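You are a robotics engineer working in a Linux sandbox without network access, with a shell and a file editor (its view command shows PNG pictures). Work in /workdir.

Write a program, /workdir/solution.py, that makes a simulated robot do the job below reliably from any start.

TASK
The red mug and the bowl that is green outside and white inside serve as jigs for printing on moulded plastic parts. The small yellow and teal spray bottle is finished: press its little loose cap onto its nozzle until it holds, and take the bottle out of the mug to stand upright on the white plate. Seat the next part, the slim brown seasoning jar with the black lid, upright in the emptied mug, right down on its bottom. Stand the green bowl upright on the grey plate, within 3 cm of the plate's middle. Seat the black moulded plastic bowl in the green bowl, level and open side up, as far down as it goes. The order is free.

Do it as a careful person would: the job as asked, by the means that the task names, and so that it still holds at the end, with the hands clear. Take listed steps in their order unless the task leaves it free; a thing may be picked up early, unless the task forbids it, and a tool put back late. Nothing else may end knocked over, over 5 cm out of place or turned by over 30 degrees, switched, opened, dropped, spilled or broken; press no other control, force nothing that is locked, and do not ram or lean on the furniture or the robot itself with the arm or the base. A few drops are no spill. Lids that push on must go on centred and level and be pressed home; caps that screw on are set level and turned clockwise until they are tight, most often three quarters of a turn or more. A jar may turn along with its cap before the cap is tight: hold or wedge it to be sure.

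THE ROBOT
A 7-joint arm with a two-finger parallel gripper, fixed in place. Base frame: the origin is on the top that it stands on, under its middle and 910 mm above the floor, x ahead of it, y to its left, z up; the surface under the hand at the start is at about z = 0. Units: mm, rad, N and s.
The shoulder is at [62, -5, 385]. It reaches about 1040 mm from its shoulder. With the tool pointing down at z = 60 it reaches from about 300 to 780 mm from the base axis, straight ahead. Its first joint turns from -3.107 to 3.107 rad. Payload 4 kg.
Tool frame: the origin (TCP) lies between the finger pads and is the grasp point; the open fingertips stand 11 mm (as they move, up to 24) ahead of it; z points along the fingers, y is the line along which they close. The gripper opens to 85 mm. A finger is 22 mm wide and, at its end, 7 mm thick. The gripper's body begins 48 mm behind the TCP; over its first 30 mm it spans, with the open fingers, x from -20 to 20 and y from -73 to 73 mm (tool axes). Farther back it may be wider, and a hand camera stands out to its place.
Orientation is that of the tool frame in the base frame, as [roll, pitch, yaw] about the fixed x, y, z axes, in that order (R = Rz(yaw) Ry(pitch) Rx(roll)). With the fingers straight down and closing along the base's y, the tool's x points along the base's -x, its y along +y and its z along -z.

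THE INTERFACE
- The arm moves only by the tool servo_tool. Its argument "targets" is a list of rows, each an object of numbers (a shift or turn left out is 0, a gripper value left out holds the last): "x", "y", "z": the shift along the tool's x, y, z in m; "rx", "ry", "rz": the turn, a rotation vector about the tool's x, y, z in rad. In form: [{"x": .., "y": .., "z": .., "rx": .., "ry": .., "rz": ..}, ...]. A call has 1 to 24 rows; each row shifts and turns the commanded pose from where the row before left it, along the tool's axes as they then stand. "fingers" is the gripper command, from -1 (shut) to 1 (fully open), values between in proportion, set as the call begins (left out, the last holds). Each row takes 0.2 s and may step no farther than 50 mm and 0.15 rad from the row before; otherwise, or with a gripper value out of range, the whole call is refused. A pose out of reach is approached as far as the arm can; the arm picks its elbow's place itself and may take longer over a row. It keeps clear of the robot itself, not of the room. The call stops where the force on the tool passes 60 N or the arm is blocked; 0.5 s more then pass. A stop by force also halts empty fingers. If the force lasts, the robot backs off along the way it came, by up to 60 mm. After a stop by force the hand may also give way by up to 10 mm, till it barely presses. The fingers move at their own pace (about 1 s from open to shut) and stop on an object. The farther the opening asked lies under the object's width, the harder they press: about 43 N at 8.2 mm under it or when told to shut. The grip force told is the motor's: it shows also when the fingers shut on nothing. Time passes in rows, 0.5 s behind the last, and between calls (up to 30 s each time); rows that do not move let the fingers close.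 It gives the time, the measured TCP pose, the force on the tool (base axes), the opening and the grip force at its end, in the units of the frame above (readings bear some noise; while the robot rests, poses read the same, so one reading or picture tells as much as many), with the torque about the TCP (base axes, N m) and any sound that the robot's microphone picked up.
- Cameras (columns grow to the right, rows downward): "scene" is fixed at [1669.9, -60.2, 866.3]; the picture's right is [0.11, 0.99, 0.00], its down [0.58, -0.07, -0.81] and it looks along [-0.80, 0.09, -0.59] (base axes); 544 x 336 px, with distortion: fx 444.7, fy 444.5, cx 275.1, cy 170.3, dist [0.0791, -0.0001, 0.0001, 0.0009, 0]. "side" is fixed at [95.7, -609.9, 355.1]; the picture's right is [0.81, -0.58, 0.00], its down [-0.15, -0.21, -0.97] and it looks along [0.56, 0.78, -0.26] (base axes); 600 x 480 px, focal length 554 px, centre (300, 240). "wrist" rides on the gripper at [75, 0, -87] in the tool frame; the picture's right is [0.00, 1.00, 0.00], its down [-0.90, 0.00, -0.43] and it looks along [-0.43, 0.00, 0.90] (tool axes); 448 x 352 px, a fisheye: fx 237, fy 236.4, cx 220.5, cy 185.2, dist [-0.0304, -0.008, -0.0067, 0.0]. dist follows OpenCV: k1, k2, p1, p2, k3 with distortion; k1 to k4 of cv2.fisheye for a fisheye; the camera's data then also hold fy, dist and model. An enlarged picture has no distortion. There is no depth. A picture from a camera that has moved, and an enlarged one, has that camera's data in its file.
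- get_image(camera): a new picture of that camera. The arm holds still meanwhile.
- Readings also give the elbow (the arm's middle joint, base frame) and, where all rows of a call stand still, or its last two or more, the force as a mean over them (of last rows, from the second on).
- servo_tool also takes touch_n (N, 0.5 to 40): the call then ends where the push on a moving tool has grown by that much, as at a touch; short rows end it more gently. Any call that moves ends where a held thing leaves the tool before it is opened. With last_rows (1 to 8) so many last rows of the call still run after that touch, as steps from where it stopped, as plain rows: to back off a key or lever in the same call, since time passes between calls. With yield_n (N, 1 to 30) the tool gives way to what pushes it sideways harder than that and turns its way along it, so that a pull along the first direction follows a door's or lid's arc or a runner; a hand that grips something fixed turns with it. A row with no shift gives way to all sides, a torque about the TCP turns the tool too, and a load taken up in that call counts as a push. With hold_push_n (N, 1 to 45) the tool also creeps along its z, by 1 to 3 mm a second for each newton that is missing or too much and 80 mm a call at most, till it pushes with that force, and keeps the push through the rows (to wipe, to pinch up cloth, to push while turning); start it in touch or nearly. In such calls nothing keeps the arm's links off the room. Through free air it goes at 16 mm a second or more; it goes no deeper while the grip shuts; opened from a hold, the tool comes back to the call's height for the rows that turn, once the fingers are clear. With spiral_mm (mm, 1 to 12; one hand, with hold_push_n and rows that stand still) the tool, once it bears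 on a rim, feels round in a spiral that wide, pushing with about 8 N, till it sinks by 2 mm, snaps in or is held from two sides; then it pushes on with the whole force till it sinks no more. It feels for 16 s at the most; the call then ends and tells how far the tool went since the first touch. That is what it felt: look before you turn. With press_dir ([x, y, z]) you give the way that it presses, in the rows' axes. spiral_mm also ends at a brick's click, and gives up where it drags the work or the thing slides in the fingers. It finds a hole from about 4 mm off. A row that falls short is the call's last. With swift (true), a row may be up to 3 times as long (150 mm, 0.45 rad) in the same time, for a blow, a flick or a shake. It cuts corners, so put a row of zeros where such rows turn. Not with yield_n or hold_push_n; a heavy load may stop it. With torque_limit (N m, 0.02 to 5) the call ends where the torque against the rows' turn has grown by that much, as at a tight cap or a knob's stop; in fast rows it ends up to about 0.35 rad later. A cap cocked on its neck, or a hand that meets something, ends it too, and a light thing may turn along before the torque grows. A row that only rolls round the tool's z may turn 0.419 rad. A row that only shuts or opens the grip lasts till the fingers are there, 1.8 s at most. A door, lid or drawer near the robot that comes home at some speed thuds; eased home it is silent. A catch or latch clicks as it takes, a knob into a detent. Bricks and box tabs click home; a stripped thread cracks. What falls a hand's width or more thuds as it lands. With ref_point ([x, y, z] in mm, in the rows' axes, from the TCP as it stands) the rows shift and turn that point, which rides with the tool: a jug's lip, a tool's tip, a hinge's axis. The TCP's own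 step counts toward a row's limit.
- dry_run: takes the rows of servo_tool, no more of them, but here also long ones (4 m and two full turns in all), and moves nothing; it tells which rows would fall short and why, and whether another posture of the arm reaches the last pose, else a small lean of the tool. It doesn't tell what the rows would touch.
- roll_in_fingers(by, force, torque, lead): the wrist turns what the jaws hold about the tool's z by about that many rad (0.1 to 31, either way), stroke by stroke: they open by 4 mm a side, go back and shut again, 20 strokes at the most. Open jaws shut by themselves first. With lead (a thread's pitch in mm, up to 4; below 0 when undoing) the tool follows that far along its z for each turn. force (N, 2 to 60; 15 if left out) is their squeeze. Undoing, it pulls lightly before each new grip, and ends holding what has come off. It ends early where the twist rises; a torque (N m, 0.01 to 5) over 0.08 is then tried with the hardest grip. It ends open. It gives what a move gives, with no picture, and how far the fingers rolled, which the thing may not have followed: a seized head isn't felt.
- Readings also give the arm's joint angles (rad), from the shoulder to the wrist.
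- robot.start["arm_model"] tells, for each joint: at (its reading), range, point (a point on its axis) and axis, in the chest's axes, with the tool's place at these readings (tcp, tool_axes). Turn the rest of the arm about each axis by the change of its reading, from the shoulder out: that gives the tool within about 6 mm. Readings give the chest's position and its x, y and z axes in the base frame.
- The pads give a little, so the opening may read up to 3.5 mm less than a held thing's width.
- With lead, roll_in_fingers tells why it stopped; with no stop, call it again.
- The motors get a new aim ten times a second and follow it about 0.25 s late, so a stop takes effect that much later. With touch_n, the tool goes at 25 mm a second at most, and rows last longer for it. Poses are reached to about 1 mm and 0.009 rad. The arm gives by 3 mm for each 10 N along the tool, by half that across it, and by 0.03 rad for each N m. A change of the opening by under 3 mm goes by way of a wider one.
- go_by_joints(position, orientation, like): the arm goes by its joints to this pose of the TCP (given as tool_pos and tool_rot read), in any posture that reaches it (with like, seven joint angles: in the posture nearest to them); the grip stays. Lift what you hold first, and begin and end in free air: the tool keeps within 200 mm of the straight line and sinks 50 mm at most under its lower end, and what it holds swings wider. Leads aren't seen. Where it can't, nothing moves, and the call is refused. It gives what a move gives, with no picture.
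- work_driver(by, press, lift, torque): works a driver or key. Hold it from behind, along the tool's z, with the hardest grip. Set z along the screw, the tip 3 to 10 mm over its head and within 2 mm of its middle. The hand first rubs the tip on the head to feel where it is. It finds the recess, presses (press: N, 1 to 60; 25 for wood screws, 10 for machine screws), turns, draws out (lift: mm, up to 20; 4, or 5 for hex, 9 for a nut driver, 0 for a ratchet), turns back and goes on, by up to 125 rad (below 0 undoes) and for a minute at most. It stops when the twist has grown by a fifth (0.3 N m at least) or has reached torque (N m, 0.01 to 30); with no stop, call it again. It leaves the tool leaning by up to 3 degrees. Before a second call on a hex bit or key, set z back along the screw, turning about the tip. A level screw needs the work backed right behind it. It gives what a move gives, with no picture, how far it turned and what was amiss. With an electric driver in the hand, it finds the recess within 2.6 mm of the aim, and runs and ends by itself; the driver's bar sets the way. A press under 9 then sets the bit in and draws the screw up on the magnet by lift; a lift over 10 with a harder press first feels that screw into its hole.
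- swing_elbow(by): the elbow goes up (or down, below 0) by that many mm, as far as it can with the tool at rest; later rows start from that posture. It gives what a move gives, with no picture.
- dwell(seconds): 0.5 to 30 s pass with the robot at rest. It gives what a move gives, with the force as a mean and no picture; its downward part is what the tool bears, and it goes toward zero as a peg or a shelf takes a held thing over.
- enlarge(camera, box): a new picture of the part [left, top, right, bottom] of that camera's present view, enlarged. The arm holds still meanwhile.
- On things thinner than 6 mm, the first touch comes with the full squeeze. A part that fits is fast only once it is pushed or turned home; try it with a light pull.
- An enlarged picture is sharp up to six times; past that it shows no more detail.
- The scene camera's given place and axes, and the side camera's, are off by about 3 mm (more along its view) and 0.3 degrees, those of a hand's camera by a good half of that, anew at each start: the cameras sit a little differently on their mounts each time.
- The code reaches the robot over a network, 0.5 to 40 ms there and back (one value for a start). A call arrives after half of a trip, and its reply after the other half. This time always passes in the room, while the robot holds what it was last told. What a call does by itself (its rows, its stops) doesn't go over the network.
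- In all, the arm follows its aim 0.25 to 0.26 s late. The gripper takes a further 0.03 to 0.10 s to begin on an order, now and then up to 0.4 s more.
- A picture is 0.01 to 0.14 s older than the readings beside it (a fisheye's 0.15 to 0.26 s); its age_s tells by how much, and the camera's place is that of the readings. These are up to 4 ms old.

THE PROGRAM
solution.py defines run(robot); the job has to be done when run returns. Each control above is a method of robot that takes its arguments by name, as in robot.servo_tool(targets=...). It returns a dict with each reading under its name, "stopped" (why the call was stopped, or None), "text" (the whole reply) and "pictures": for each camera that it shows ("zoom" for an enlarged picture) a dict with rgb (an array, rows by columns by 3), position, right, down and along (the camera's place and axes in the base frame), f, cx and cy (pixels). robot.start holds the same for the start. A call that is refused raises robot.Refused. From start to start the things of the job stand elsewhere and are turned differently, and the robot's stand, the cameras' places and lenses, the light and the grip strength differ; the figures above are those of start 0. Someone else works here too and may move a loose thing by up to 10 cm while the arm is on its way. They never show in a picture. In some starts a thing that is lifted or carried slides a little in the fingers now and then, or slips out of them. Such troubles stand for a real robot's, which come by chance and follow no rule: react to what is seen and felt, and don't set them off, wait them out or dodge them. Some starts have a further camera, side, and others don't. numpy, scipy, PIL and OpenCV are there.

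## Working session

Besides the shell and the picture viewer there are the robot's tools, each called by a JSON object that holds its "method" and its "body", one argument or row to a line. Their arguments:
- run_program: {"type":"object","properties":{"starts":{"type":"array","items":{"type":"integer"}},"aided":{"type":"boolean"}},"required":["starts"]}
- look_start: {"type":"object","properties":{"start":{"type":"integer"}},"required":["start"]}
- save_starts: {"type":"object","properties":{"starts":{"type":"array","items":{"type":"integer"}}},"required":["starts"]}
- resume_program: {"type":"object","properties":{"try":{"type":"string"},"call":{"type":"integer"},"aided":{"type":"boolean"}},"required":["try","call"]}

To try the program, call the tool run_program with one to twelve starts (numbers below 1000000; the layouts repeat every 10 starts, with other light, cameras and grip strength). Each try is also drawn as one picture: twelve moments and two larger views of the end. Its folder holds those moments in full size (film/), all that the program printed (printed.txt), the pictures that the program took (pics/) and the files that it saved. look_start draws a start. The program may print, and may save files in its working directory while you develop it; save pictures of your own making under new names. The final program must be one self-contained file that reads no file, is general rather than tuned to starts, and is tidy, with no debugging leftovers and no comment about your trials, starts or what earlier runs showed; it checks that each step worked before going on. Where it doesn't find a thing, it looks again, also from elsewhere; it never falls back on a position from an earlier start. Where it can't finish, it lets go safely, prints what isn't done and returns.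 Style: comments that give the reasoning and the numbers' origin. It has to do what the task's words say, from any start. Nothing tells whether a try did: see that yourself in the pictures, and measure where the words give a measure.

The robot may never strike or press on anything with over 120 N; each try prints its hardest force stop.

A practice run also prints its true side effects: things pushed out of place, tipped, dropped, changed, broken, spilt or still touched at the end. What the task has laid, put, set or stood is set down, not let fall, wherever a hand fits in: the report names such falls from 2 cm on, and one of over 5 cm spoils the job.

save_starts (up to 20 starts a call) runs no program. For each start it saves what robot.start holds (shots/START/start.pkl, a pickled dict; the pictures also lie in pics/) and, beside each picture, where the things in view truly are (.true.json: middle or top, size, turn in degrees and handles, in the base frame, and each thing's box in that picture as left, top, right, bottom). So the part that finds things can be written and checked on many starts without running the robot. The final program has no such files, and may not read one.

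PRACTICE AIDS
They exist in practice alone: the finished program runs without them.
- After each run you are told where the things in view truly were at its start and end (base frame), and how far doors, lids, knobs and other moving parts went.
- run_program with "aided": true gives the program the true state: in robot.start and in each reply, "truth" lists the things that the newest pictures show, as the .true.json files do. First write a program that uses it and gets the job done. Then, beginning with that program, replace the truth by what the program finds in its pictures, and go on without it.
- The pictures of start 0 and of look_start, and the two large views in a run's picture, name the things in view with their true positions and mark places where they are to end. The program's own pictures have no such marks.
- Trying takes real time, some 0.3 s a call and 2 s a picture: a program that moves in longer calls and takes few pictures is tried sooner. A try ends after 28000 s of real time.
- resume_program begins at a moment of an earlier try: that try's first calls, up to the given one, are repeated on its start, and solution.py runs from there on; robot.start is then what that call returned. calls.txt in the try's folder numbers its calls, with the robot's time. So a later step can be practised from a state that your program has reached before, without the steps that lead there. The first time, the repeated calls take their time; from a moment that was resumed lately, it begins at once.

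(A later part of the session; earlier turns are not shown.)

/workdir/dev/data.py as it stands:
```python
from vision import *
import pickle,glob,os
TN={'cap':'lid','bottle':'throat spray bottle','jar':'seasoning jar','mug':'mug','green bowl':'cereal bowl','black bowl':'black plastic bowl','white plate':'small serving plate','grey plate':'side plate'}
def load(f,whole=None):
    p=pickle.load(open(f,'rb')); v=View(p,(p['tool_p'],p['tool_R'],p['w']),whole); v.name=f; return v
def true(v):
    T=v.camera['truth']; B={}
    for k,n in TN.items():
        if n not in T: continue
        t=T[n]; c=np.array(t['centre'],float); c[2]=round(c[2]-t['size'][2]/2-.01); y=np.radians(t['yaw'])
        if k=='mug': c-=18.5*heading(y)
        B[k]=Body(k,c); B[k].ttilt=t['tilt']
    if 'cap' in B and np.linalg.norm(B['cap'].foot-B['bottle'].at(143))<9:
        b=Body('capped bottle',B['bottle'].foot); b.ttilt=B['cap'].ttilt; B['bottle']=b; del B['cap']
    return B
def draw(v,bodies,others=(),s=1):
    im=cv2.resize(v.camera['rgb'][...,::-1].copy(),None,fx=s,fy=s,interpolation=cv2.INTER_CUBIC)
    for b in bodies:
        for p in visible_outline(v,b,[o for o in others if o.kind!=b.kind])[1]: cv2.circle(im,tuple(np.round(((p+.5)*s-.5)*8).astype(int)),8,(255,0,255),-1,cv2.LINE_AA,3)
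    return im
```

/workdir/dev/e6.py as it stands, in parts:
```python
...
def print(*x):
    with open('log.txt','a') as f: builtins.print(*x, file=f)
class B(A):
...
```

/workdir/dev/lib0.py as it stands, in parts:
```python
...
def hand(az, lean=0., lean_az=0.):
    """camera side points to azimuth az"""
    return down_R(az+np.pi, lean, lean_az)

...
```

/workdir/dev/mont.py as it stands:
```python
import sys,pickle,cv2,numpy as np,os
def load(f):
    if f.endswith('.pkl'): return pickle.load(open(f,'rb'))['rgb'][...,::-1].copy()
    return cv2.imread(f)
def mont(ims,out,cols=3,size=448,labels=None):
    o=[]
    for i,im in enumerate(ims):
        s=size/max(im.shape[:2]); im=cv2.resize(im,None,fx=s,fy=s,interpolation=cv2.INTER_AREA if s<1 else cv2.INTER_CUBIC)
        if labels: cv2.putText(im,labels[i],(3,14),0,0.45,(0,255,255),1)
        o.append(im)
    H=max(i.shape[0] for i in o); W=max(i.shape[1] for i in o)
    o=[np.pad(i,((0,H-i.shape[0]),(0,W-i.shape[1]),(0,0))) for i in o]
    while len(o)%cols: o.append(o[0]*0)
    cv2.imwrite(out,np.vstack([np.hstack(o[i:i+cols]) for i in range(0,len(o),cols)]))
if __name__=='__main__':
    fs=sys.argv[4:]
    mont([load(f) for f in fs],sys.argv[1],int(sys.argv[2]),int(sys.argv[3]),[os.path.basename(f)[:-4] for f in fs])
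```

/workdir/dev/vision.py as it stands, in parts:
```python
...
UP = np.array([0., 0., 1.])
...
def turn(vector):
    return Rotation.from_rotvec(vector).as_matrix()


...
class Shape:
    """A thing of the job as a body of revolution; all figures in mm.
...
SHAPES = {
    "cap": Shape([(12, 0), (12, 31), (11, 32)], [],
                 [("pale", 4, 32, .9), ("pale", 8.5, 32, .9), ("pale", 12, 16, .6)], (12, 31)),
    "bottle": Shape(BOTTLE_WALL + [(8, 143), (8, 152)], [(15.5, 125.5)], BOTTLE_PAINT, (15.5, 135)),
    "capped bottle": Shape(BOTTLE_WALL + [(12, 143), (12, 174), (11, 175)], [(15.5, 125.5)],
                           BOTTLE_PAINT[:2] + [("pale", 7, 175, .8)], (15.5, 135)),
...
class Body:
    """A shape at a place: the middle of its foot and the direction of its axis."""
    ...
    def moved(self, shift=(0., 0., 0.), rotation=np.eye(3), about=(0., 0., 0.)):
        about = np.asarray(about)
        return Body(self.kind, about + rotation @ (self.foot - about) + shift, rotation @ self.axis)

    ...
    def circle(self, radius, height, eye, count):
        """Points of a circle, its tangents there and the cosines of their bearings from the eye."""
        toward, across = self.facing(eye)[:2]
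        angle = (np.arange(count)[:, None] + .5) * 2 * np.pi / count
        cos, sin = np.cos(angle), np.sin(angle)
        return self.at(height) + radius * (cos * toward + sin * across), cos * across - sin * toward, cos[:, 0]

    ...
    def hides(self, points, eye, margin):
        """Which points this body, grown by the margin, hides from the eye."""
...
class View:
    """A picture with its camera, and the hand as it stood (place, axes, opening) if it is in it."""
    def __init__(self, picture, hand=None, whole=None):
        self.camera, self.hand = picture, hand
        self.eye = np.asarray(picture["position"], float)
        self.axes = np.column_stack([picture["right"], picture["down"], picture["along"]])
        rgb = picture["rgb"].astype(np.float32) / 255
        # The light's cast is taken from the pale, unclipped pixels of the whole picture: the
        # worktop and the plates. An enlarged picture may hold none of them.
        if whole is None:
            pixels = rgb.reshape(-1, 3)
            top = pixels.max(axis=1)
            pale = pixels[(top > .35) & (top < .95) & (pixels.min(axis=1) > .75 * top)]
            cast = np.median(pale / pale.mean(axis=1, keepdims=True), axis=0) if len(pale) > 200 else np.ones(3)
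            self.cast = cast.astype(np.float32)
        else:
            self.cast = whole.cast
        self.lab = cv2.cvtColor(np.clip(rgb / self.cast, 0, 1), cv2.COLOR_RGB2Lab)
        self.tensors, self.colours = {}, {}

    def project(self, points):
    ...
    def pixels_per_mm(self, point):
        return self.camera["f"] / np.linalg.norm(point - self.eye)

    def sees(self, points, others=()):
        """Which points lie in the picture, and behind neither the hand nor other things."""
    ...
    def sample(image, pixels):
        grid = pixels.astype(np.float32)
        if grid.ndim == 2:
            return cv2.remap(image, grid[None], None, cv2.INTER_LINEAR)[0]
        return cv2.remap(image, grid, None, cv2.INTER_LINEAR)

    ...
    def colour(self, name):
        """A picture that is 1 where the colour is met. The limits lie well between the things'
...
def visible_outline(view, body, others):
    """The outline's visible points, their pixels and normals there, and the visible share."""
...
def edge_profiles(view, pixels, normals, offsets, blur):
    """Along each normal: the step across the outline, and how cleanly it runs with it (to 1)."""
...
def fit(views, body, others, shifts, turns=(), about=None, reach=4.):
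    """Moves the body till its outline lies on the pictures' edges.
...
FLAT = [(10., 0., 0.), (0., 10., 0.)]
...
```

View /tmp/m.png

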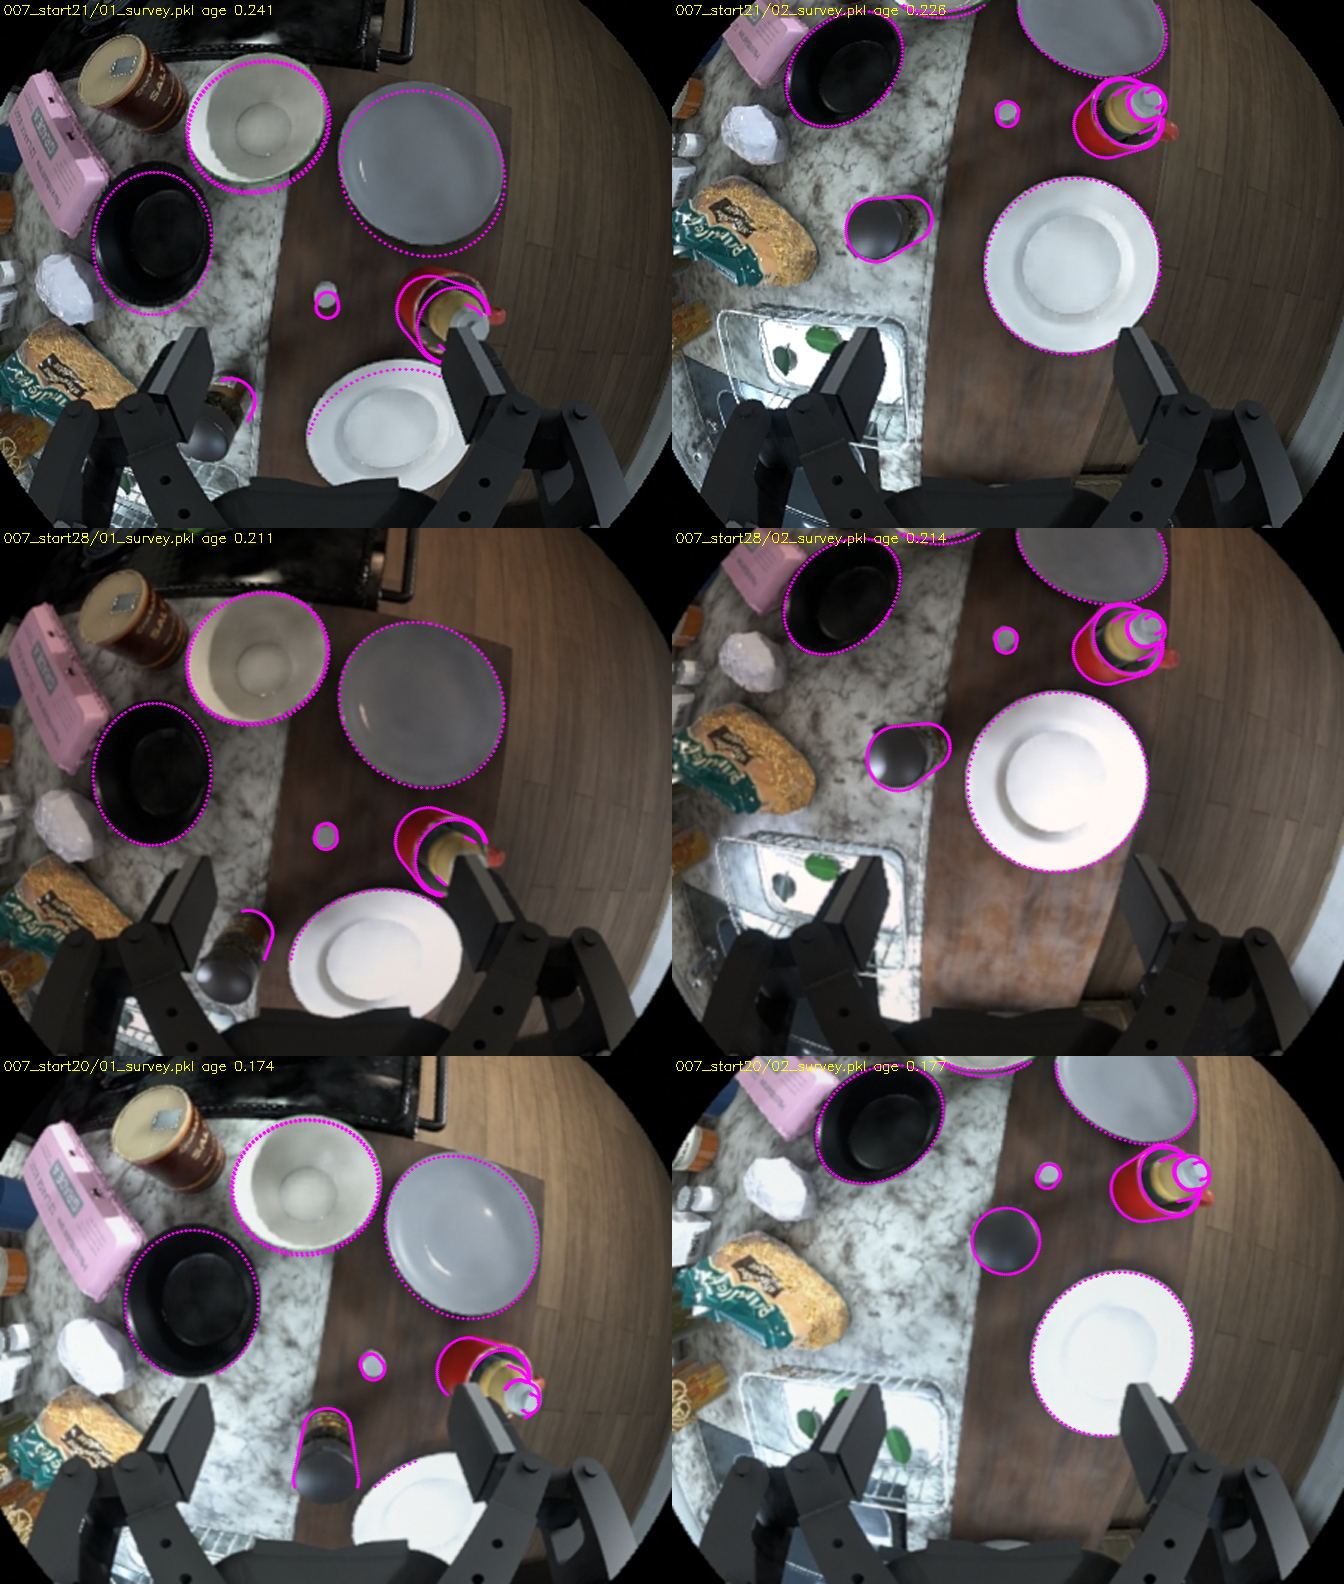

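```bash
cd /workdir/dev && cat > t2.py <<'E'
from data import *
from collections import defaultdict
S=defaultdict(list)
for d in sorted(glob.glob('../runs/007*')):
    row=defaultdict(list); casts=[]
    for f in sorted(glob.glob(d+'/*.pkl')):
        if f.endswith('_z.pkl') or 'held' in f or ('21/01' in f): continue
        v=load(f); B=true(v)
        if v.camera['held']: continue
        casts.append(v.cast)
        lab=cv2.GaussianBlur(v.lab,(0,0),.6)
        for k,b in B.items():
            if 'black bowl' in B and 'green bowl' in B and B['black bowl'].foot[2]>10 and k=='green bowl': continue
            oth=[o for o in B.values() if o is not b]
            for i,(c,r,h,sh) in enumerate(b.shape.paint):
                ring=b.circle(r,h,v.eye,40)[0]; ring=ring[v.sees(ring,oth)&~b.hides(ring,v.eye,-.7)]
                if len(ring)>=10:
                    px=v.project(ring); L=v.sample(lab,px); m=v.sample(v.colour(c),px).mean()
                    S[(b.kind,c,r,h,sh)].append([*np.median(L,0),m,int(d[-2:]),int(os.path.basename(f)[:2])])
    print(d,np.round(np.percentile(casts,[0,50,100],axis=0),2).tolist())
for k,v in S.items():
    v=np.array(v); print(k,len(v),'L',np.percentile(v[:,0],[0,5,50,95,100]).round(),'a',np.percentile(v[:,1],[0,5,50,95,100]).round(),'b',np.percentile(v[:,2],[0,5,50,95,100]).round(),'met',np.percentile(v[:,3],[0,5,25,50]).round(2))
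E
python3 t2.py
```

```text
../runs/007_start20 [[0.94, 1.01, 1.01], [0.96, 1.01, 1.02], [0.97, 1.02, 1.04]]
../runs/007_start21 [[0.94, 1.01, 1.01], [0.95, 1.02, 1.03], [0.97, 1.02, 1.04]]
../runs/007_start23 [[0.97, 1.01, 0.97], [1.0, 1.02, 0.98], [1.01, 1.02, 1.01]]
../runs/007_start24 [[1.01, 1.01, 0.94], [1.02, 1.02, 0.96], [1.03, 1.02, 0.98]]
../runs/007_start25 [[0.95, 1.0, 1.01], [0.96, 1.01, 1.02], [0.97, 1.02, 1.03]]
../runs/007_start26 [[0.96, 1.01, 0.97], [0.98, 1.01, 1.0], [1.01, 1.02, 1.03]]
../runs/007_start27 [[0.96, 1.01, 0.98], [0.98, 1.01, 1.01], [1.0, 1.02, 1.03]]
../runs/007_start28 [[1.01, 1.0, 0.95], [1.03, 1.0, 0.96], [1.04, 1.01, 0.99]]
('cap', 'pale', 4, 32, 0.9) 34 L [45. 47. 66. 76. 80.] a [-2. -1. -1. -0. -0.] b [-5. -4. -3. -1. -1.] met [0.9 1.  1.  1. ]
('cap', 'pale', 8.5, 32, 0.9) 34 L [46. 47. 63. 75. 80.] a [-1. -1. -1.  0.  3.] b [-5. -4. -2. -0.  3.] met [0.49 0.61 0.84 1.  ]
('cap', 'pale', 12, 16, 0.6) 34 L [32. 34. 59. 73. 74.] a [-1. -1. -0.  1.  2.] b [-6. -4.  1.  4.  5.] met [0.49 0.54 0.76 0.86]
('bottle', 'yellow', 22, 113, 0.5) 32 L [29. 32. 49. 66. 70.] a [0. 1. 1. 3. 3.] b [16. 17. 21. 28. 28.] met [0.23 0.42 0.58 0.67]
('bottle', 'yellow', 19, 120, 0.5) 22 L [44. 44. 54. 67. 70.] a [-0. -0.  1.  3.  3.] b [15. 20. 23. 28. 29.] met [0.44 0.58 0.65 0.76]
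('bottle', 'pale', 13, 143, 0.7) 19 L [46. 48. 61. 73. 75.] a [-1. -1. -1.  0.  2.] b [-3. -3. -2.  0.  1.] met [0.62 0.74 0.81 0.95]
('jar', 'dark', 10, 134, 0.6) 58 L [13. 13. 22. 34. 40.] a [-0.  0.  1.  1.  1.] b [-6. -4. -1.  1.  1.] met [0.68 0.75 0.87 1.  ]
('jar', 'dark', 22, 133, 0.7) 61 L [13. 15. 22. 32. 39.] a [-0.  0.  1.  1.  1.] b [-3. -3. -1.  1.  2.] met [0.61 0.73 0.83 0.9 ]
('jar', 'dark', 28.5, 116, 0.7) 61 L [12. 14. 24. 33. 41.] a [-0.  0.  1.  2.  3.] b [-1. -0.  1.  3.  4.] met [0.6  0.69 0.82 0.9 ]
('mug', 'red', 38.3, 95, 0.3) 92 L [23. 30. 44. 57. 67.] a [ 1.  6. 14. 27. 31.] b [ 2.  5.  8. 15. 17.] met [0.   0.01 0.11 0.23]
('mug', 'red', 39, 75, 0.7) 94 L [16. 19. 31. 47. 55.] a [22. 25. 34. 45. 58.] b [11. 16. 22. 30. 43.] met [0.54 0.62 0.75 0.83]
('mug', 'red', 39, 45, 0.7) 100 L [15. 17. 27. 41. 48.] a [18. 26. 35. 45. 50.] b [12. 17. 25. 33. 37.] met [0.5  0.68 0.79 0.86]
('green bowl', 'pale', 20, 68, 0.9) 72 L [39. 45. 64. 79. 83.] a [-1. -1. -0.  1.  1.] b [0. 1. 5. 8. 9.] met [0.77 1.   1.   1.  ]
('green bowl', 'pale', 45, 68, 0.9) 74 L [38. 44. 66. 85. 90.] a [-1. -1.  0.  1.  1.] b [2. 2. 5. 7. 7.] met [0.79 1.   1.   1.  ]
('green bowl', 'pale', 65, 68, 0.9) 76 L [46. 50. 69. 86. 91.] a [-1. -1.  0.  1.  1.] b [2. 2. 5. 6. 8.] met [0.98 1.   1.   1.  ]
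('green bowl', 'green', 74.3, 67, 0.15) 82 L [20. 29. 51. 72. 78.] a [-22. -19. -10.  -1.   0.] b [ 2.  3.  9. 13. 17.] met [0.   0.1  0.24 0.61]
('black bowl', 'black', 20, 59, 0.7) 124 L [ 1.  1.  3. 12. 18.] a [-0. -0. -0.  1.  3.] b [-2. -1. -0.  2.  4.] met [0.53 0.67 0.92 1.  ]
('black bowl', 'black', 45, 59, 0.7) 128 L [ 1.  1.  3.  7. 25.] a [-1. -0. -0.  0.  0.] b [-3. -1. -0.  0.  1.] met [0.33 0.84 0.93 1.  ]
('black bowl', 'black', 65, 59, 0.7) 127 L [0. 1. 3. 6. 8.] a [-0. -0. -0. -0.  0.] b [-2. -1. -0.  0.  0.] met [0.61 0.9  0.97 1.  ]
('grey plate', 'pale', 40, 20, 0.9) 64 L [32. 34. 54. 63. 69.] a [-0.  0.  1.  1.  1.] b [-7. -5. -3. -2. -2.] met [0.22 0.73 1.   1.  ]
('grey plate', 'pale', 70, 20, 0.9) 90 L [19. 23. 52. 64. 71.] a [-2.  0.  0.  1.  1.] b [-7. -5. -3. -1. -1.] met [0.   0.   0.86 1.  ]
('grey plate', 'pale', 90, 20, 0.9) 106 L [21. 26. 50. 65. 71.] a [-0.  0.  0.  1.  1.] b [-6. -5. -3. -0.  1.] met [0.   0.23 0.66 1.  ]
('green bowl', 'green', 70, 49, 0.5) 55 L [20. 24. 41. 51. 55.] a [-31. -28. -17.  -6.  -2.] b [ 4.  6. 14. 23. 26.] met [0.37 0.41 0.65 0.9 ]
('white plate', 'white', 50, 25, 0.8) 93 L [46. 61. 79. 95. 99.] a [-3. -0.  0.  1.  2.] b [-9. -6. -3.  1.  4.] met [0.01 0.48 0.79 0.94]
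('white plate', 'white', 80, 25, 0.9) 99 L [58. 68. 86. 99. 99.] a [-3. -0.  1.  2.  2.] b [-10.  -6.  -2.   2.   3.] met [0.3  0.75 0.94 1.  ]
('white plate', 'white', 100, 25, 0.9) 91 L [67. 73. 88. 99. 99.] a [-3.  0.  1.  2.  2.] b [-9. -6. -2.  2.  4.] met [0.61 0.76 0.97 1.  ]
('capped bottle', 'yellow', 22, 113, 0.5) 45 L [41. 42. 55. 72. 78.] a [0. 0. 2. 2. 3.] b [17. 18. 23. 27. 28.] met [0.48 0.53 0.65 0.71]
('capped bottle', 'yellow', 19, 120, 0.5) 44 L [42. 44. 57. 70. 75.] a [0. 1. 2. 3. 3.] b [20. 20. 27. 32. 32.] met [0.64 0.66 0.78 0.85]
('capped bottle', 'pale', 7, 175, 0.8) 34 L [44. 51. 65. 92. 99.] a [-2. -2. -1. -0.  2.] b [-7. -7. -4. -2. -0.] met [1. 1. 1. 1.]
```

```bash
cd /workdir/dev && python3 -c "
from data import *
v=load('../runs/007_start20/27_black_held.pkl')
for k,t in v.camera['truth'].items(): print(k,t)
print(v.camera['held'])
from mont import mont
fs=['04_cap_near_z','05_cap_held','06_nozzle_z','07_capped','09_bottle_near_z','10_bottle_held','12_white','15_jar_near_z','17_mug','18_mug','20_green_far','21_green_near','22_green_held','23_grey','26_black_near','27_black_held','27_black_held_z','28_green','29_black_set','29_black_set_z']
import mont as M
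mont([M.load('../runs/007_start23/%s.pkl'%f) for f in fs],'/tmp/m.png',5,360,fs)
"; ls ../runs/007_start23 | tr '\n' ' '
```

```text
throat spray bottle {'name': 'throat spray bottle', 'centre': [465.0, -74.0, 82.0], 'size': [48.0, 48.0, 152.0], 'yaw': 0.0, 'tilt': 0, 'foot_top_z': [6.0, 158.0]}
small serving plate {'name': 'small serving plate', 'centre': [464.0, -74.0, 13.0], 'size': [220.0, 217.0, 25.0], 'yaw': 4.0, 'tilt': 0, 'foot_top_z': [0.0, 25.0]}
seasoning jar {'name': 'seasoning jar', 'centre': [684.0, -70.0, 70.0], 'size': [58.0, 57.0, 126.0], 'yaw': 87.0, 'tilt': 0, 'foot_top_z': [7.0, 133.0]}
mug {'name': 'mug', 'centre': [680.0, -88.0, 48.0], 'size': [116.0, 78.0, 95.0], 'yaw': -90.0, 'tilt': 0, 'foot_top_z': [0.0, 95.0], 'handles': [[680.0, -142.0, 56.0]]}
cereal bowl {'name': 'cereal bowl', 'centre': [840.0, -39.0, 40.0], 'size': [150.0, 148.0, 68.0], 'yaw': -43.0, 'tilt': 0, 'foot_top_z': [6.0, 74.0]}
side plate {'name': 'side plate', 'centre': [840.0, -40.0, 10.0], 'size': [200.0, 197.0, 20.0], 'yaw': 0.0, 'tilt': 0, 'foot_top_z': [0.0, 20.0]}
black plastic bowl {'name': 'black plastic bowl', 'centre': [713.0, 258.0, 114.0], 'size': [152.0, 148.0, 59.0], 'yaw': 1.0, 'tilt': 4, 'foot_top_z': [78.0, 150.0]}
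seasoning jar flip lid {'name': 'seasoning jar flip lid', 'centre': [685.0, -70.0, 137.0], 'handles': [[715.0, -72.0, 137.0]], 'moves': 'turns', 'axis': [-0.05, -1.0, 0.0], 'pivot': [655.0, -68.0, 134.0], 'now': 0.0, 'shut_open': [0.0, 150.0]}
lid {'name': 'lid', 'centre': [465.0, -74.0, 167.0], 'size': [24.0, 24.0, 32.0], 'yaw': -30.0, 'tilt': 0, 'foot_top_z': [151.0, 183.0]}
salt canister spout {'name': 'salt canister spout', 'centre': [880.0, 279.0, 137.0], 'handles': [[880.0, 290.0, 141.0]], 'moves': 'turns', 'axis': [1.0, 0.0, 0.0], 'pivot': [880.0, 266.0, 138.0], 'now': -0.0, 'shut_open': [0.0, 60.0]}
salt canister {'name': 'salt canister', 'centre': [880.0, 300.0, 69.0], 'size': [84.0, 84.0, 138.0], 'yaw': 0.0, 'tilt': 0, 'foot_top_z': [0.0, 138.0]}
crumpled clear bag {'name': 'crumpled clear bag', 'centre': [628.0, 387.0, 41.0], 'corners': [[648.0, 441.0, 30.0], [586.0, 362.0, 39.0], [616.0, 336.0, 38.0], [670.0, 417.0, 20.0]], 'top_z': 94.0}
bag of shredded cheese {'name': 'bag of shredded cheese', 'centre': [494.0, 388.0, 54.0], 'corners': [[509.0, 479.0, 37.0], [422.0, 310.0, 18.0], [476.0, 278.0, 20.0], [566.0, 447.0, 19.0]], 'top_z': 165.0}
spinach leaf {'name': 'spinach leaf', 'centre': [340.0, 263.0, 8.0], 'size': [67.0, 48.0, 9.0], 'yaw': 90.0, 'tilt': 3, 'foot_top_z': [2.0, 14.0]}
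clear salad tub {'name': 'clear salad tub', 'centre': [310.0, 267.0, 43.0], 'size': [290.0, 170.0, 85.0], 'yaw': 95.0, 'tilt': 0, 'foot_top_z': [0.0, 85.0]}
egg {'name': 'egg', 'centre': [768.0, 360.0, 33.0], 'size': [42.0, 42.0, 56.0], 'yaw': 1.0, 'tilt': 1, 'foot_top_z': [4.0, 62.0]}
egg carton lid {'name': 'egg carton lid', 'centre': [824.0, 469.0, 69.0], 'handles': [[864.0, 435.0, 56.0]], 'moves': 'turns', 'axis': [-0.64, -0.77, 0.0], 'pivot': [785.0, 501.0, 40.0], 'now': 6.9, 'shut_open': [0.0, 165.0]}
egg carton {'name': 'egg carton', 'centre': [826.0, 467.0, 20.0], 'size': [289.0, 99.0, 40.0], 'yaw': 50.0, 'tilt': 0, 'foot_top_z': [0.0, 40.0]}
black plastic bowl
01_survey.pkl 02_survey.pkl 03_cap_far.pkl 04_cap_near.pkl 04_cap_z.pkl 05_cap_held.pkl 06_nozzle.pkl 06_nozzle_z.pkl 07_capped.pkl 08_bottle_far.pkl 09_bottle_near.pkl 09_bottle_z.pkl 10_bottle_held.pkl 11_white.pkl 12_white.pkl 13_bottle_set.pkl 14_jar_far.pkl 15_jar_near.pkl 15_jar_z.pkl 16_jar_held.pkl 17_mug.pkl 18_mug.pkl 19_jar_set.pkl 20_green_far.pkl 20_green_z.pkl 21_green_near.pkl 22_green_held.pkl 22_green_held_z.pkl 23_grey.pkl 24_green_set.pkl 24_green_set_z.pkl 25_black_far.pkl 25_black_z.pkl 26_black_near.pkl 27_black_held.pkl 27_black_held_z.pkl 28_green.pkl 29_black_set.pkl 29_black_set_z.pkl 30_end.pkl 31_end.pkl calls.txt film film.png pics printed.txt solution.py Traceback (most recent call last):
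  File "<string>", line 9, in <module>
    mont([M.load('../runs/007_start23/%s.pkl'%f) for f in fs],'/tmp/m.png',5,360,fs)
          ~~~~~~^^^^^^^^^^^^^^^^^^^^^^^^^^^^^^^^
  File "/workdir/dev/mont.py", line 3, in load
    if f.endswith('.pkl'): return pickle.load(open(f,'rb'))['rgb'][...,::-1].copy()
                                              ~~~~^^^^^^^^
FileNotFoundError: [Errno 2] No such file or directory: '../runs/007_start23/04_cap_near_z.pkl'
```

```bash
cd /workdir/dev && python3 -c "
fs=['04_cap_z','05_cap_held','06_nozzle_z','07_capped','09_bottle_z','10_bottle_held','12_white','15_jar_z','17_mug','18_mug','20_green_far','21_green_near','22_green_held','23_grey','26_black_near','27_black_held','27_black_held_z','28_green','29_black_set','29_black_set_z']
import mont as M
M.mont([M.load('../runs/007_start23/%s.pkl'%f) for f in fs],'/tmp/m.png',5,380,fs)
"
```

```text
(no output)
```

View /tmp/m.png

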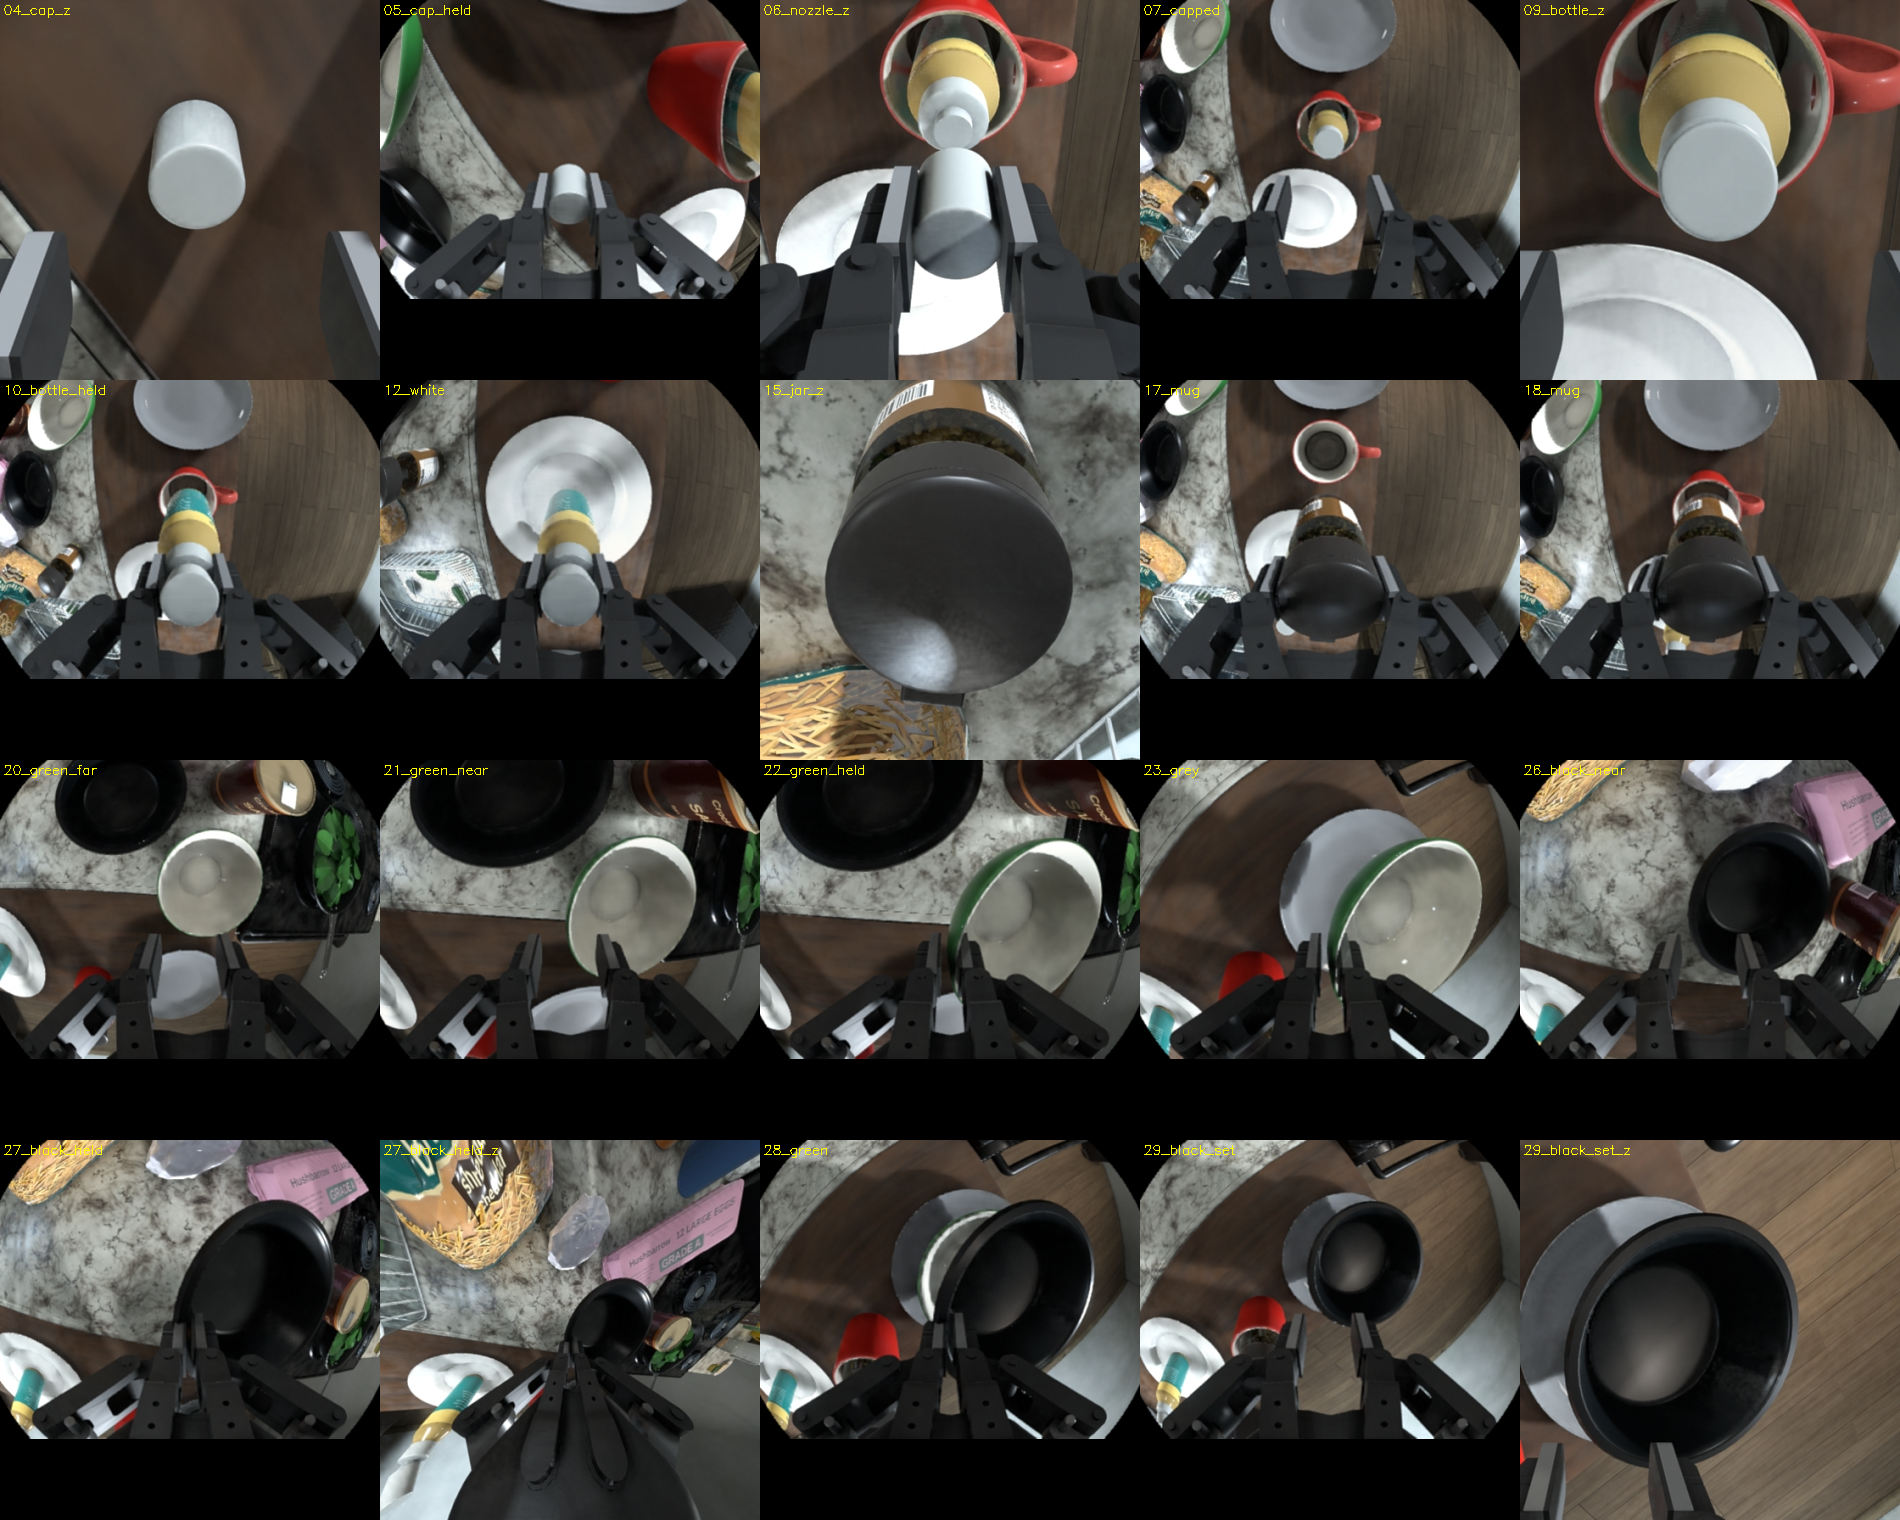

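```bash
cd /workdir/dev && cat > t3.py <<'E'
from data import *
import sys
np.set_printoptions(precision=1,suppress=True,linewidth=200)
cases=[('cap_near','cap'),('cap_z','cap'),('nozzle_z','bottle'),('capped','capped bottle'),('bottle_z','capped bottle'),('jar_far','jar'),('jar_near','jar'),('jar_z','jar'),('17_mug','mug'),('18_mug','mug'),('11_white','white plate'),('green_far','green bowl'),('green_z','green bowl'),('green_near','green bowl'),('23_grey','grey plate'),('green_set','green bowl'),('green_set_z','green bowl'),('black_far','black bowl'),('black_z','black bowl'),('black_near','black bowl'),('28_green','green bowl')]
for name,kind in cases:
    E=[];Sc=[]
    for d in sorted(glob.glob('../runs/007*')):
        fs=glob.glob(d+'/*%s.pkl'%name)
        if not fs: continue
        f=sorted(fs)[-1]
        v=load(f,load(d+'/02_survey.pkl')); B=true(v)
        b=[o for o in B.values() if o.kind==kind]
        if not b: continue
        b=b[0]; oth=[o for o in B.values() if o is not b]
        r=fit([v],b.moved((2,-2,0)),oth,FLAT,reach=6)
        E.append(((r.foot-b.foot)@v.hand[1])[:2]); Sc.append(r.score)
    E=np.array(E); print('%-12s'%name,'x',E[:,0],'y',E[:,1],'mean',E.mean(0),'score %.2f %.2f'%(min(Sc),np.median(Sc)))
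E
python3 t3.py
```

```text
cap_near     x [ 1.9  3.3  1.5  1.2 -1.3  0.3  1.6  2.3] y [ 1.3 -2.5  1.2 -2.3 -1.  -0.6 -1.7 -1.2] mean [ 1.3 -0.8] score 0.93 0.96
cap_z        x [ 0.9  2.3  1.1  0.6 -1.6 -0.4  0.9  2. ] y [ 0.9 -2.6  1.6 -2.  -0.8  0.1 -1.1 -1.7] mean [ 0.7 -0.7] score 0.91 0.97
nozzle_z     x [ 0.4  1.3  1.8  0.3 -1.2  0.9 -0.5  0.3] y [-0.2  0.8  0.9 -1.1 -0.9 -1.  -0.3  1. ] mean [ 0.4 -0.1] score 0.80 0.85
capped       x [ 0.6  1.4  0.8 -0.3  0.1 -0.9  0.6] y [-1.7 -1.6 -1.3 -2.3 -0.4 -0.2 -1.1] mean [ 0.3 -1.2] score 0.63 0.83
bottle_z     x [ 0.4  0.7  0.  -1.1  0.  -0.1  1.6] y [ 0.3 -0.3 -0.7 -1.8 -0.5  0.1  0.1] mean [ 0.2 -0.4] score 0.63 0.83
jar_far      x [1.5 1.7 2.  0.3 1.3 0.5 1.4 3.6] y [-0.6 -3.3 -2.1 -0.9 -2.  -0.6 -0.8 -0.8] mean [ 1.5 -1.4] score 0.60 0.73
jar_near     x [ 0.8  3.4  2.6  0.  -0.5  2.  -1.7  2.9] y [-0.8 -2.5  0.2 -0.9 -1.6 -1.1 -2.4  0. ] mean [ 1.2 -1.1] score 0.60 0.70
jar_z        x [-0.4  1.3  0.8 -0.9 -1.3  0.8 -2.6  1.1] y [-0.2 -2.2 -0.3 -0.6 -1.  -1.  -1.4  0.7] mean [-0.1 -0.8] score 0.74 0.82
17_mug       x [2.9 2.1 2.  0.4 0.7 2.9 0.2 0.7] y [-0.5 -1.4  0.3 -0.3 -1.5  0.4 -1.1 -0.9] mean [ 1.5 -0.6] score 0.37 0.55
18_mug       x [3.  1.4 2.9 0.  0.4 4.1 3.2 0.2] y [ 0.5 -0.4  1.5 -0.7 -2.   0.8  0.8 -0.7] mean [ 1.9 -0. ] score 0.27 0.92
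11_white     x [ 1.8  0.3 -2.9 -0.6 -3.9  0.4  0.4  1.3] y [-0.  -2.  -2.  -1.1 -3.2  0.3  0.4 -1. ] mean [-0.4 -1.1] score 0.93 0.98
green_far    x [-0.7  0.8  3.4  1.1 -0.4 -1.7 -1.2  1.3] y [ 2.2 -1.6  1.1 -0.7 -1.9  1.5  1.3  0.7] mean [0.3 0.3] score 0.39 0.92
green_z      x [ 0.4 -0.1  3.2  0.3 -0.9 -2.2 -1.9  0.5] y [ 2.1 -0.8  1.7 -0.5 -1.3  2.6  1.8  0.7] mean [-0.1  0.8] score 0.78 0.95
green_near   x [ 1.8 -0.3  0.8 -0.6 -1.  -2.4  0.5 -0.8] y [-3.5 -4.5 -1.2  1.4 -4.9  1.6 -2.2  3.1] mean [-0.2 -1.3] score 0.30 0.92
23_grey      x [ 2.3 -1.4 -3.1  0.4 -2.1  1.4  1.7  1. ] y [-0.7 -0.5  2.2 -0.4 -2.3 -0.1 -0.2  0. ] mean [ 0.  -0.3] score 0.54 0.92
green_set    x [ 1.5 -0.9  0.8  1.2 -0.6 -1.4 -1.3  0.9] y [-2.9 -4.1 -0.7 -2.  -3.1  1.2 -2.  -2.1] mean [ 0. -2.] score 0.42 0.95
green_set_z  x [ 1.3 -1.7 -0.   0.4 -1.2 -2.  -1.5 -0.4] y [-1.  -0.5 -0.4 -1.4 -2.   1.6 -1.8 -2.3] mean [-0.6 -1. ] score 0.57 0.97
black_far    x [-0.9 -3.  -1.4 -1.2 -0.3 -3.6 -3.1 -1.4] y [ 0.1 -3.3  0.2 -2.9 -3.4  1.4  0.  -1.6] mean [-1.9 -1.2] score 0.70 0.83
black_z      x [-2.2 -4.  -2.7 -2.9 -3.6 -5.6 -4.6 -3.7] y [ 1.1 -2.1  1.4 -2.1 -0.9  2.   1.6  0.5] mean [-3.7  0.2] score 0.61 0.64
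black_near   x [-3.6  1.  -4.   2.   0.3 -2.  -0.7  2.3] y [-0.6 -4.3 -0.1 -4.1 -4.1 -2.1 -2.7 -1.4] mean [-0.6 -2.5] score 0.53 0.65
28_green     x [ 1.5 -0.5  0.2 -1.2 -0.5 -1.3 -1.  -0.2] y [3.5 2.9 3.9 0.6 1.5 3.3 1.8 2.2] mean [-0.4  2.5] score 0.14 0.44
```

```bash
cd /workdir/dev && cat > cal.py <<'E'
from data import *
import vision, sys
np.set_printoptions(precision=2,suppress=True,linewidth=200)
runs=sorted(glob.glob('../runs/007*'))
views=[]
for si,d in enumerate(runs):
    whole=load(d+'/02_survey.pkl')
    for f in sorted(glob.glob(d+'/*.pkl')):
        if 'held_z' in f or '21/01' in f: continue
        views.append((si,f))
P={}  # name -> value
def val(k): return P.get(k,0.)
SH0={k:(s.profile.copy(),np.array(s.lines,float).reshape(-1,2)) for k,s in SHAPES.items()}
def sigma(k):
    return {'mt':1.5,'mr':.003,'px':1.,'xy':.35,'pr':1.5,'ln':1.5,'ov':1.}[k[0]]
for it,win in enumerate((2.5,2.,1.5,1.5)):
    for k,s in SHAPES.items():
        pr=SH0[k][0]+[[val(('pr',k,i,0)),val(('pr',k,i,1))] for i in range(len(SH0[k][0]))]
        for i in range(1,len(pr)): pr[i,1]=max(pr[i,1],pr[i-1,1]+.05)
        ln=[(r+val(('ln',k,i,0)),z+val(('ln',k,i,1))) for i,(r,z) in enumerate(SH0[k][1])]
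        SHAPES[k]=Shape(pr,ln,s.paint,s.mark)
    idx={}; blocks=[]; res={}
    for si,f in views:
        p=pickle.load(open(f,'rb')); R=p['tool_R']; z=int(f.endswith('_z.pkl'))
        mt=np.array([val(('mt',si,i)) for i in range(3)]); Q=turn(R@np.array([val(('mr',si,i)) for i in range(3)]))
        p['position']=p['position']+R@mt
        for a in('right','down','along'): p[a]=Q@p[a]
        p['cx']+=val(('px',z,0)); p['cy']+=val(('px',z,1))
        v=View(p,(p['tool_p'],R,p['w'])); B=true(v)
        for k,b in B.items():
            if TN[k]==p['held'] or b.ttilt>0 or (b.kind=='capped bottle' and p['held']) : continue
            key=(si,k,tuple(b.foot.round())); yaw=np.radians(p['truth'][TN[k]]['yaw'])
            b=Body(b.kind,b.foot+[val(('xy',key,i)) for i in range(3)])
            oth=[o for kk,o in B.items() if kk!=k]
            pts,px,n,share=visible_outline(v,b,oth)
            if len(pts)<15 or share<.3: continue
            sc=v.pixels_per_mm(pts.mean(0)); span=max(2.,win*sc); off=np.arange(-span-1,span+1.1,.25)
            step,clean=edge_profiles(v,px,n,off,1.)
            peak=(step>=np.roll(step,1,1))&(step>np.roll(step,-1,1)); merit=peak*np.clip(clean,0,1)*step**.3*np.exp(-(off/span)**2)
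            i=np.arange(len(pts)); j=merit[:,1:-1].argmax(1)+1; miss=off[j]; w=np.clip(clean[i,j],0,1)*(merit[i,j]>0)
            if w.mean()<.35: continue
            def J(m): return ((v.project(pts+.01*m)-px)*n).sum(1)/.01
            cols={}
            for a in range(3):
                cols[('mt',si,a)]=J(-R[:,a]); cols[('mr',si,a)]=J(-.01*np.cross(R[:,a],pts-v.eye))*100; cols[('xy',key,a)]=J(np.eye(3)[a])
            for a in range(2): cols[('px',z,a)]=n[:,a]
            rel=pts-b.foot; r=np.hypot(rel[:,0],rel[:,1]); e=rel*[1,1,0]/r[:,None]; h=rel[:,2]; Jr,Jz=J(e),J(UP)
            online=np.zeros(len(pts),bool)
            for li,(lr,lz) in enumerate(b.shape.lines):
                m=(abs(r-lr)<.02)&(abs(h-lz)<.02); online|=m; cols[('ln',b.kind,li,0)]=Jr*m; cols[('ln',b.kind,li,1)]=Jz*m
            pr=b.shape.profile
            for vi in range(len(pr)):
                wt=np.interp(h,pr[:,1],np.eye(len(pr))[vi])*~online
                cols[('pr',b.kind,vi,0)]=Jr*wt; cols[('pr',b.kind,vi,1)]=Jz*wt
            th=np.arctan2(e[:,1],e[:,0])-yaw
            ov=np.array([np.cos(2*th),np.sin(2*th),np.cos(th),np.sin(th)])
            for a in range(4):
                cols[('ov',k,a)]=Jr*ov[a]; miss=miss-Jr*ov[a]*val(('ov',k,a))
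            sig=.4+.3*sc; w=w/(1+(miss/(1.5*sig))**2)**2/sig**2*min(1,15/len(pts))
            res.setdefault(b.kind,[]).append(np.sqrt((w*miss**2).sum()/w.sum())/sc)
            A=np.column_stack(list(cols.values())); ii=[idx.setdefault(c,len(idx)) for c in cols]
            blocks.append((ii,A.T@(w[:,None]*A),A.T@(w*miss)))
    H=np.zeros((len(idx),)*2); g=np.zeros(len(idx))
    for ii,h,b in blocks: H[np.ix_(ii,ii)]+=h; g[ii]+=b
    for c,i in idx.items(): H[i,i]+=1/sigma(c)**2; g[i]-=val(c)/sigma(c)**2
    d=np.linalg.solve(H,g); sd=np.sqrt(np.diag(np.linalg.inv(H)))
    for c,i in idx.items(): P[c]=val(c)+d[i]
    print(it,{k:round(float(np.median(v)),2) for k,v in res.items()})
print('px',[round(val(('px',z,a)),2) for z in(0,1) for a in(0,1)])
for si in range(len(runs)): print(runs[si][-2:],np.array([val(('mt',si,i)) for i in range(3)]),np.degrees([val(('mr',si,i)) for i in range(3)]))
for k in SHAPES:
    print(k,[(round(r+val(('pr',k,i,0)),1).item(),round(z+val(('pr',k,i,1)),1).item()) for i,(r,z) in enumerate(SH0[k][0])],'lines',[(round(r+val(('ln',k,i,0)),1).item(),round(z+val(('ln',k,i,1)),1).item()) for i,(r,z) in enumerate(SH0[k][1])],'oval',np.array([val(('ov',k,a)) for a in range(4)]))
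    print('     sd',[(round(sd[idx[('pr',k,i,0)]],1).item(),round(sd[idx[('pr',k,i,1)]],1).item()) for i in range(len(SH0[k][0]))])
pickle.dump(P,open('cal.pkl','wb'))
E
time python3 cal.py
```

```text
0 {'cap': 0.85, 'bottle': 0.73, 'jar': 0.81, 'mug': 0.71, 'green bowl': 0.77, 'black bowl': 1.05, 'grey plate': 0.85, 'white plate': 0.85, 'capped bottle': 0.65}
1 {'cap': 0.63, 'bottle': 0.61, 'jar': 0.77, 'mug': 0.72, 'green bowl': 0.71, 'black bowl': 0.93, 'grey plate': 0.73, 'white plate': 0.75, 'capped bottle': 0.52}
2 {'cap': 0.54, 'bottle': 0.5, 'jar': 0.72, 'mug': 0.67, 'green bowl': 0.66, 'black bowl': 0.86, 'grey plate': 0.67, 'white plate': 0.65, 'capped bottle': 0.47}
3 {'cap': 0.52, 'bottle': 0.44, 'jar': 0.69, 'mug': 0.64, 'green bowl': 0.62, 'black bowl': 0.82, 'grey plate': 0.65, 'white plate': 0.61, 'capped bottle': 0.43}
px [np.float64(-0.11), np.float64(-0.36), np.float64(0.44), np.float64(0.23)]
20 [-0.49  0.49  1.08] [ 0.   -0.05  0.05]
21 [ 0.51  0.62 -1.29] [-0.17 -0.09  0.2 ]
23 [-0.16 -1.   -0.24] [-0.21 -0.03  0.02]
24 [0.62 0.7  0.25] [-0.04 -0.15  0.09]
25 [1.55 0.23 0.39] [-0.27 -0.12 -0.04]
26 [-0.05  1.14  1.93] [ 0.19 -0.    0.08]
27 [-0.3   1.24  1.23] [0.2  0.1  0.19]
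28 [-0.27 -0.7   0.64] [-0.22  0.02  0.04]
cap [(12.0, -0.6), (12.1, 31.0), (11.0, 32.0)] lines [] oval [-0.07 -0.08  0.61 -0.05]
     sd [(0.1, 0.6), (0.1, 0.4), (1.5, 1.5)]
bottle [(23.9, 0.0), (23.2, 108.3), (21.4, 115.0), (15.5, 124.8), (15.5, 124.8), (15.3, 139.5), (13.7, 142.3), (8.0, 143.0), (8.0, 151.6)] lines [(15.6, 125.0)] oval [-0.06 -0.05  0.14 -0.02]
     sd [(1.2, 1.5), (0.1, 1.0), (0.5, 1.4), (0.1, 0.6), (0.2, 0.6), (0.2, 0.6), (0.8, 1.3), (0.4, 1.5), (0.3, 0.7)]
capped bottle [(23.1, 0.0), (23.0, 108.7), (21.3, 114.9), (15.6, 125.1), (15.6, 125.0), (15.3, 140.5), (14.0, 142.5), (12.3, 143.3), (12.2, 173.9), (11.2, 175.4)] lines [(15.6, 125.1)] oval [0. 0. 0. 0.]
     sd [(0.4, 1.5), (0.2, 0.9), (0.5, 1.4), (0.1, 0.6), (0.2, 0.7), (0.2, 1.1), (1.5, 1.5), (0.2, 1.4), (0.2, 0.5), (1.4, 1.1)]
jar [(26.5, 0.1), (28.5, 6.1), (28.2, 129.4), (24.0, 133.1)] lines [] oval [ 0.09  0.07 -0.1  -0.4 ]
     sd [(0.4, 0.7), (0.1, 0.8), (0.1, 0.3), (1.2, 1.0)]
mug [(37.3, 1.8), (38.6, 5.2), (39.2, 93.6), (38.3, 95.3)] lines [(36.5, 95.0)] oval [-0.19  0.11  0.31  0.05]
     sd [(0.5, 0.8), (0.1, 0.4), (0.1, 0.3), (0.6, 0.7)]
green bowl [(33.1, -0.0), (35.0, 8.0), (52.4, 20.7), (65.0, 34.7), (71.1, 47.6), (74.8, 64.6), (74.4, 66.5)] lines [(73.9, 67.0)] oval [ 0.08  0.12  0.62 -0.24]
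     sd [(1.2, 1.3), (1.5, 1.5), (1.2, 1.2), (0.6, 1.1), (0.4, 1.0), (0.1, 0.5), (0.2, 0.4)]
black bowl [(54.9, -0.2), (56.7, 3.4), (70.3, 54.0), (81.2, 53.0), (77.8, 60.1)] lines [] oval [ 0.1  -0.13  0.38 -0.5 ]
     sd [(0.7, 0.8), (0.6, 1.2), (1.1, 0.9), (0.1, 0.2), (0.3, 0.4)]
white plate [(60.0, 0.0), (110.2, 23.5), (110.1, 24.3)] lines [] oval [-0.17 -0.23  0.24 -0.02]
     sd [(1.5, 1.5), (0.1, 0.3), (0.2, 0.3)]
grey plate [(60.0, 0.0), (100.0, 18.1), (99.1, 20.1)] lines [] oval [-0.2  -0.25  0.14 -0.28]
     sd [(1.5, 1.5), (0.1, 0.2), (0.4, 0.7)]
real	2m2.621s
user	2m0.455s
sys	0m4.621s
```

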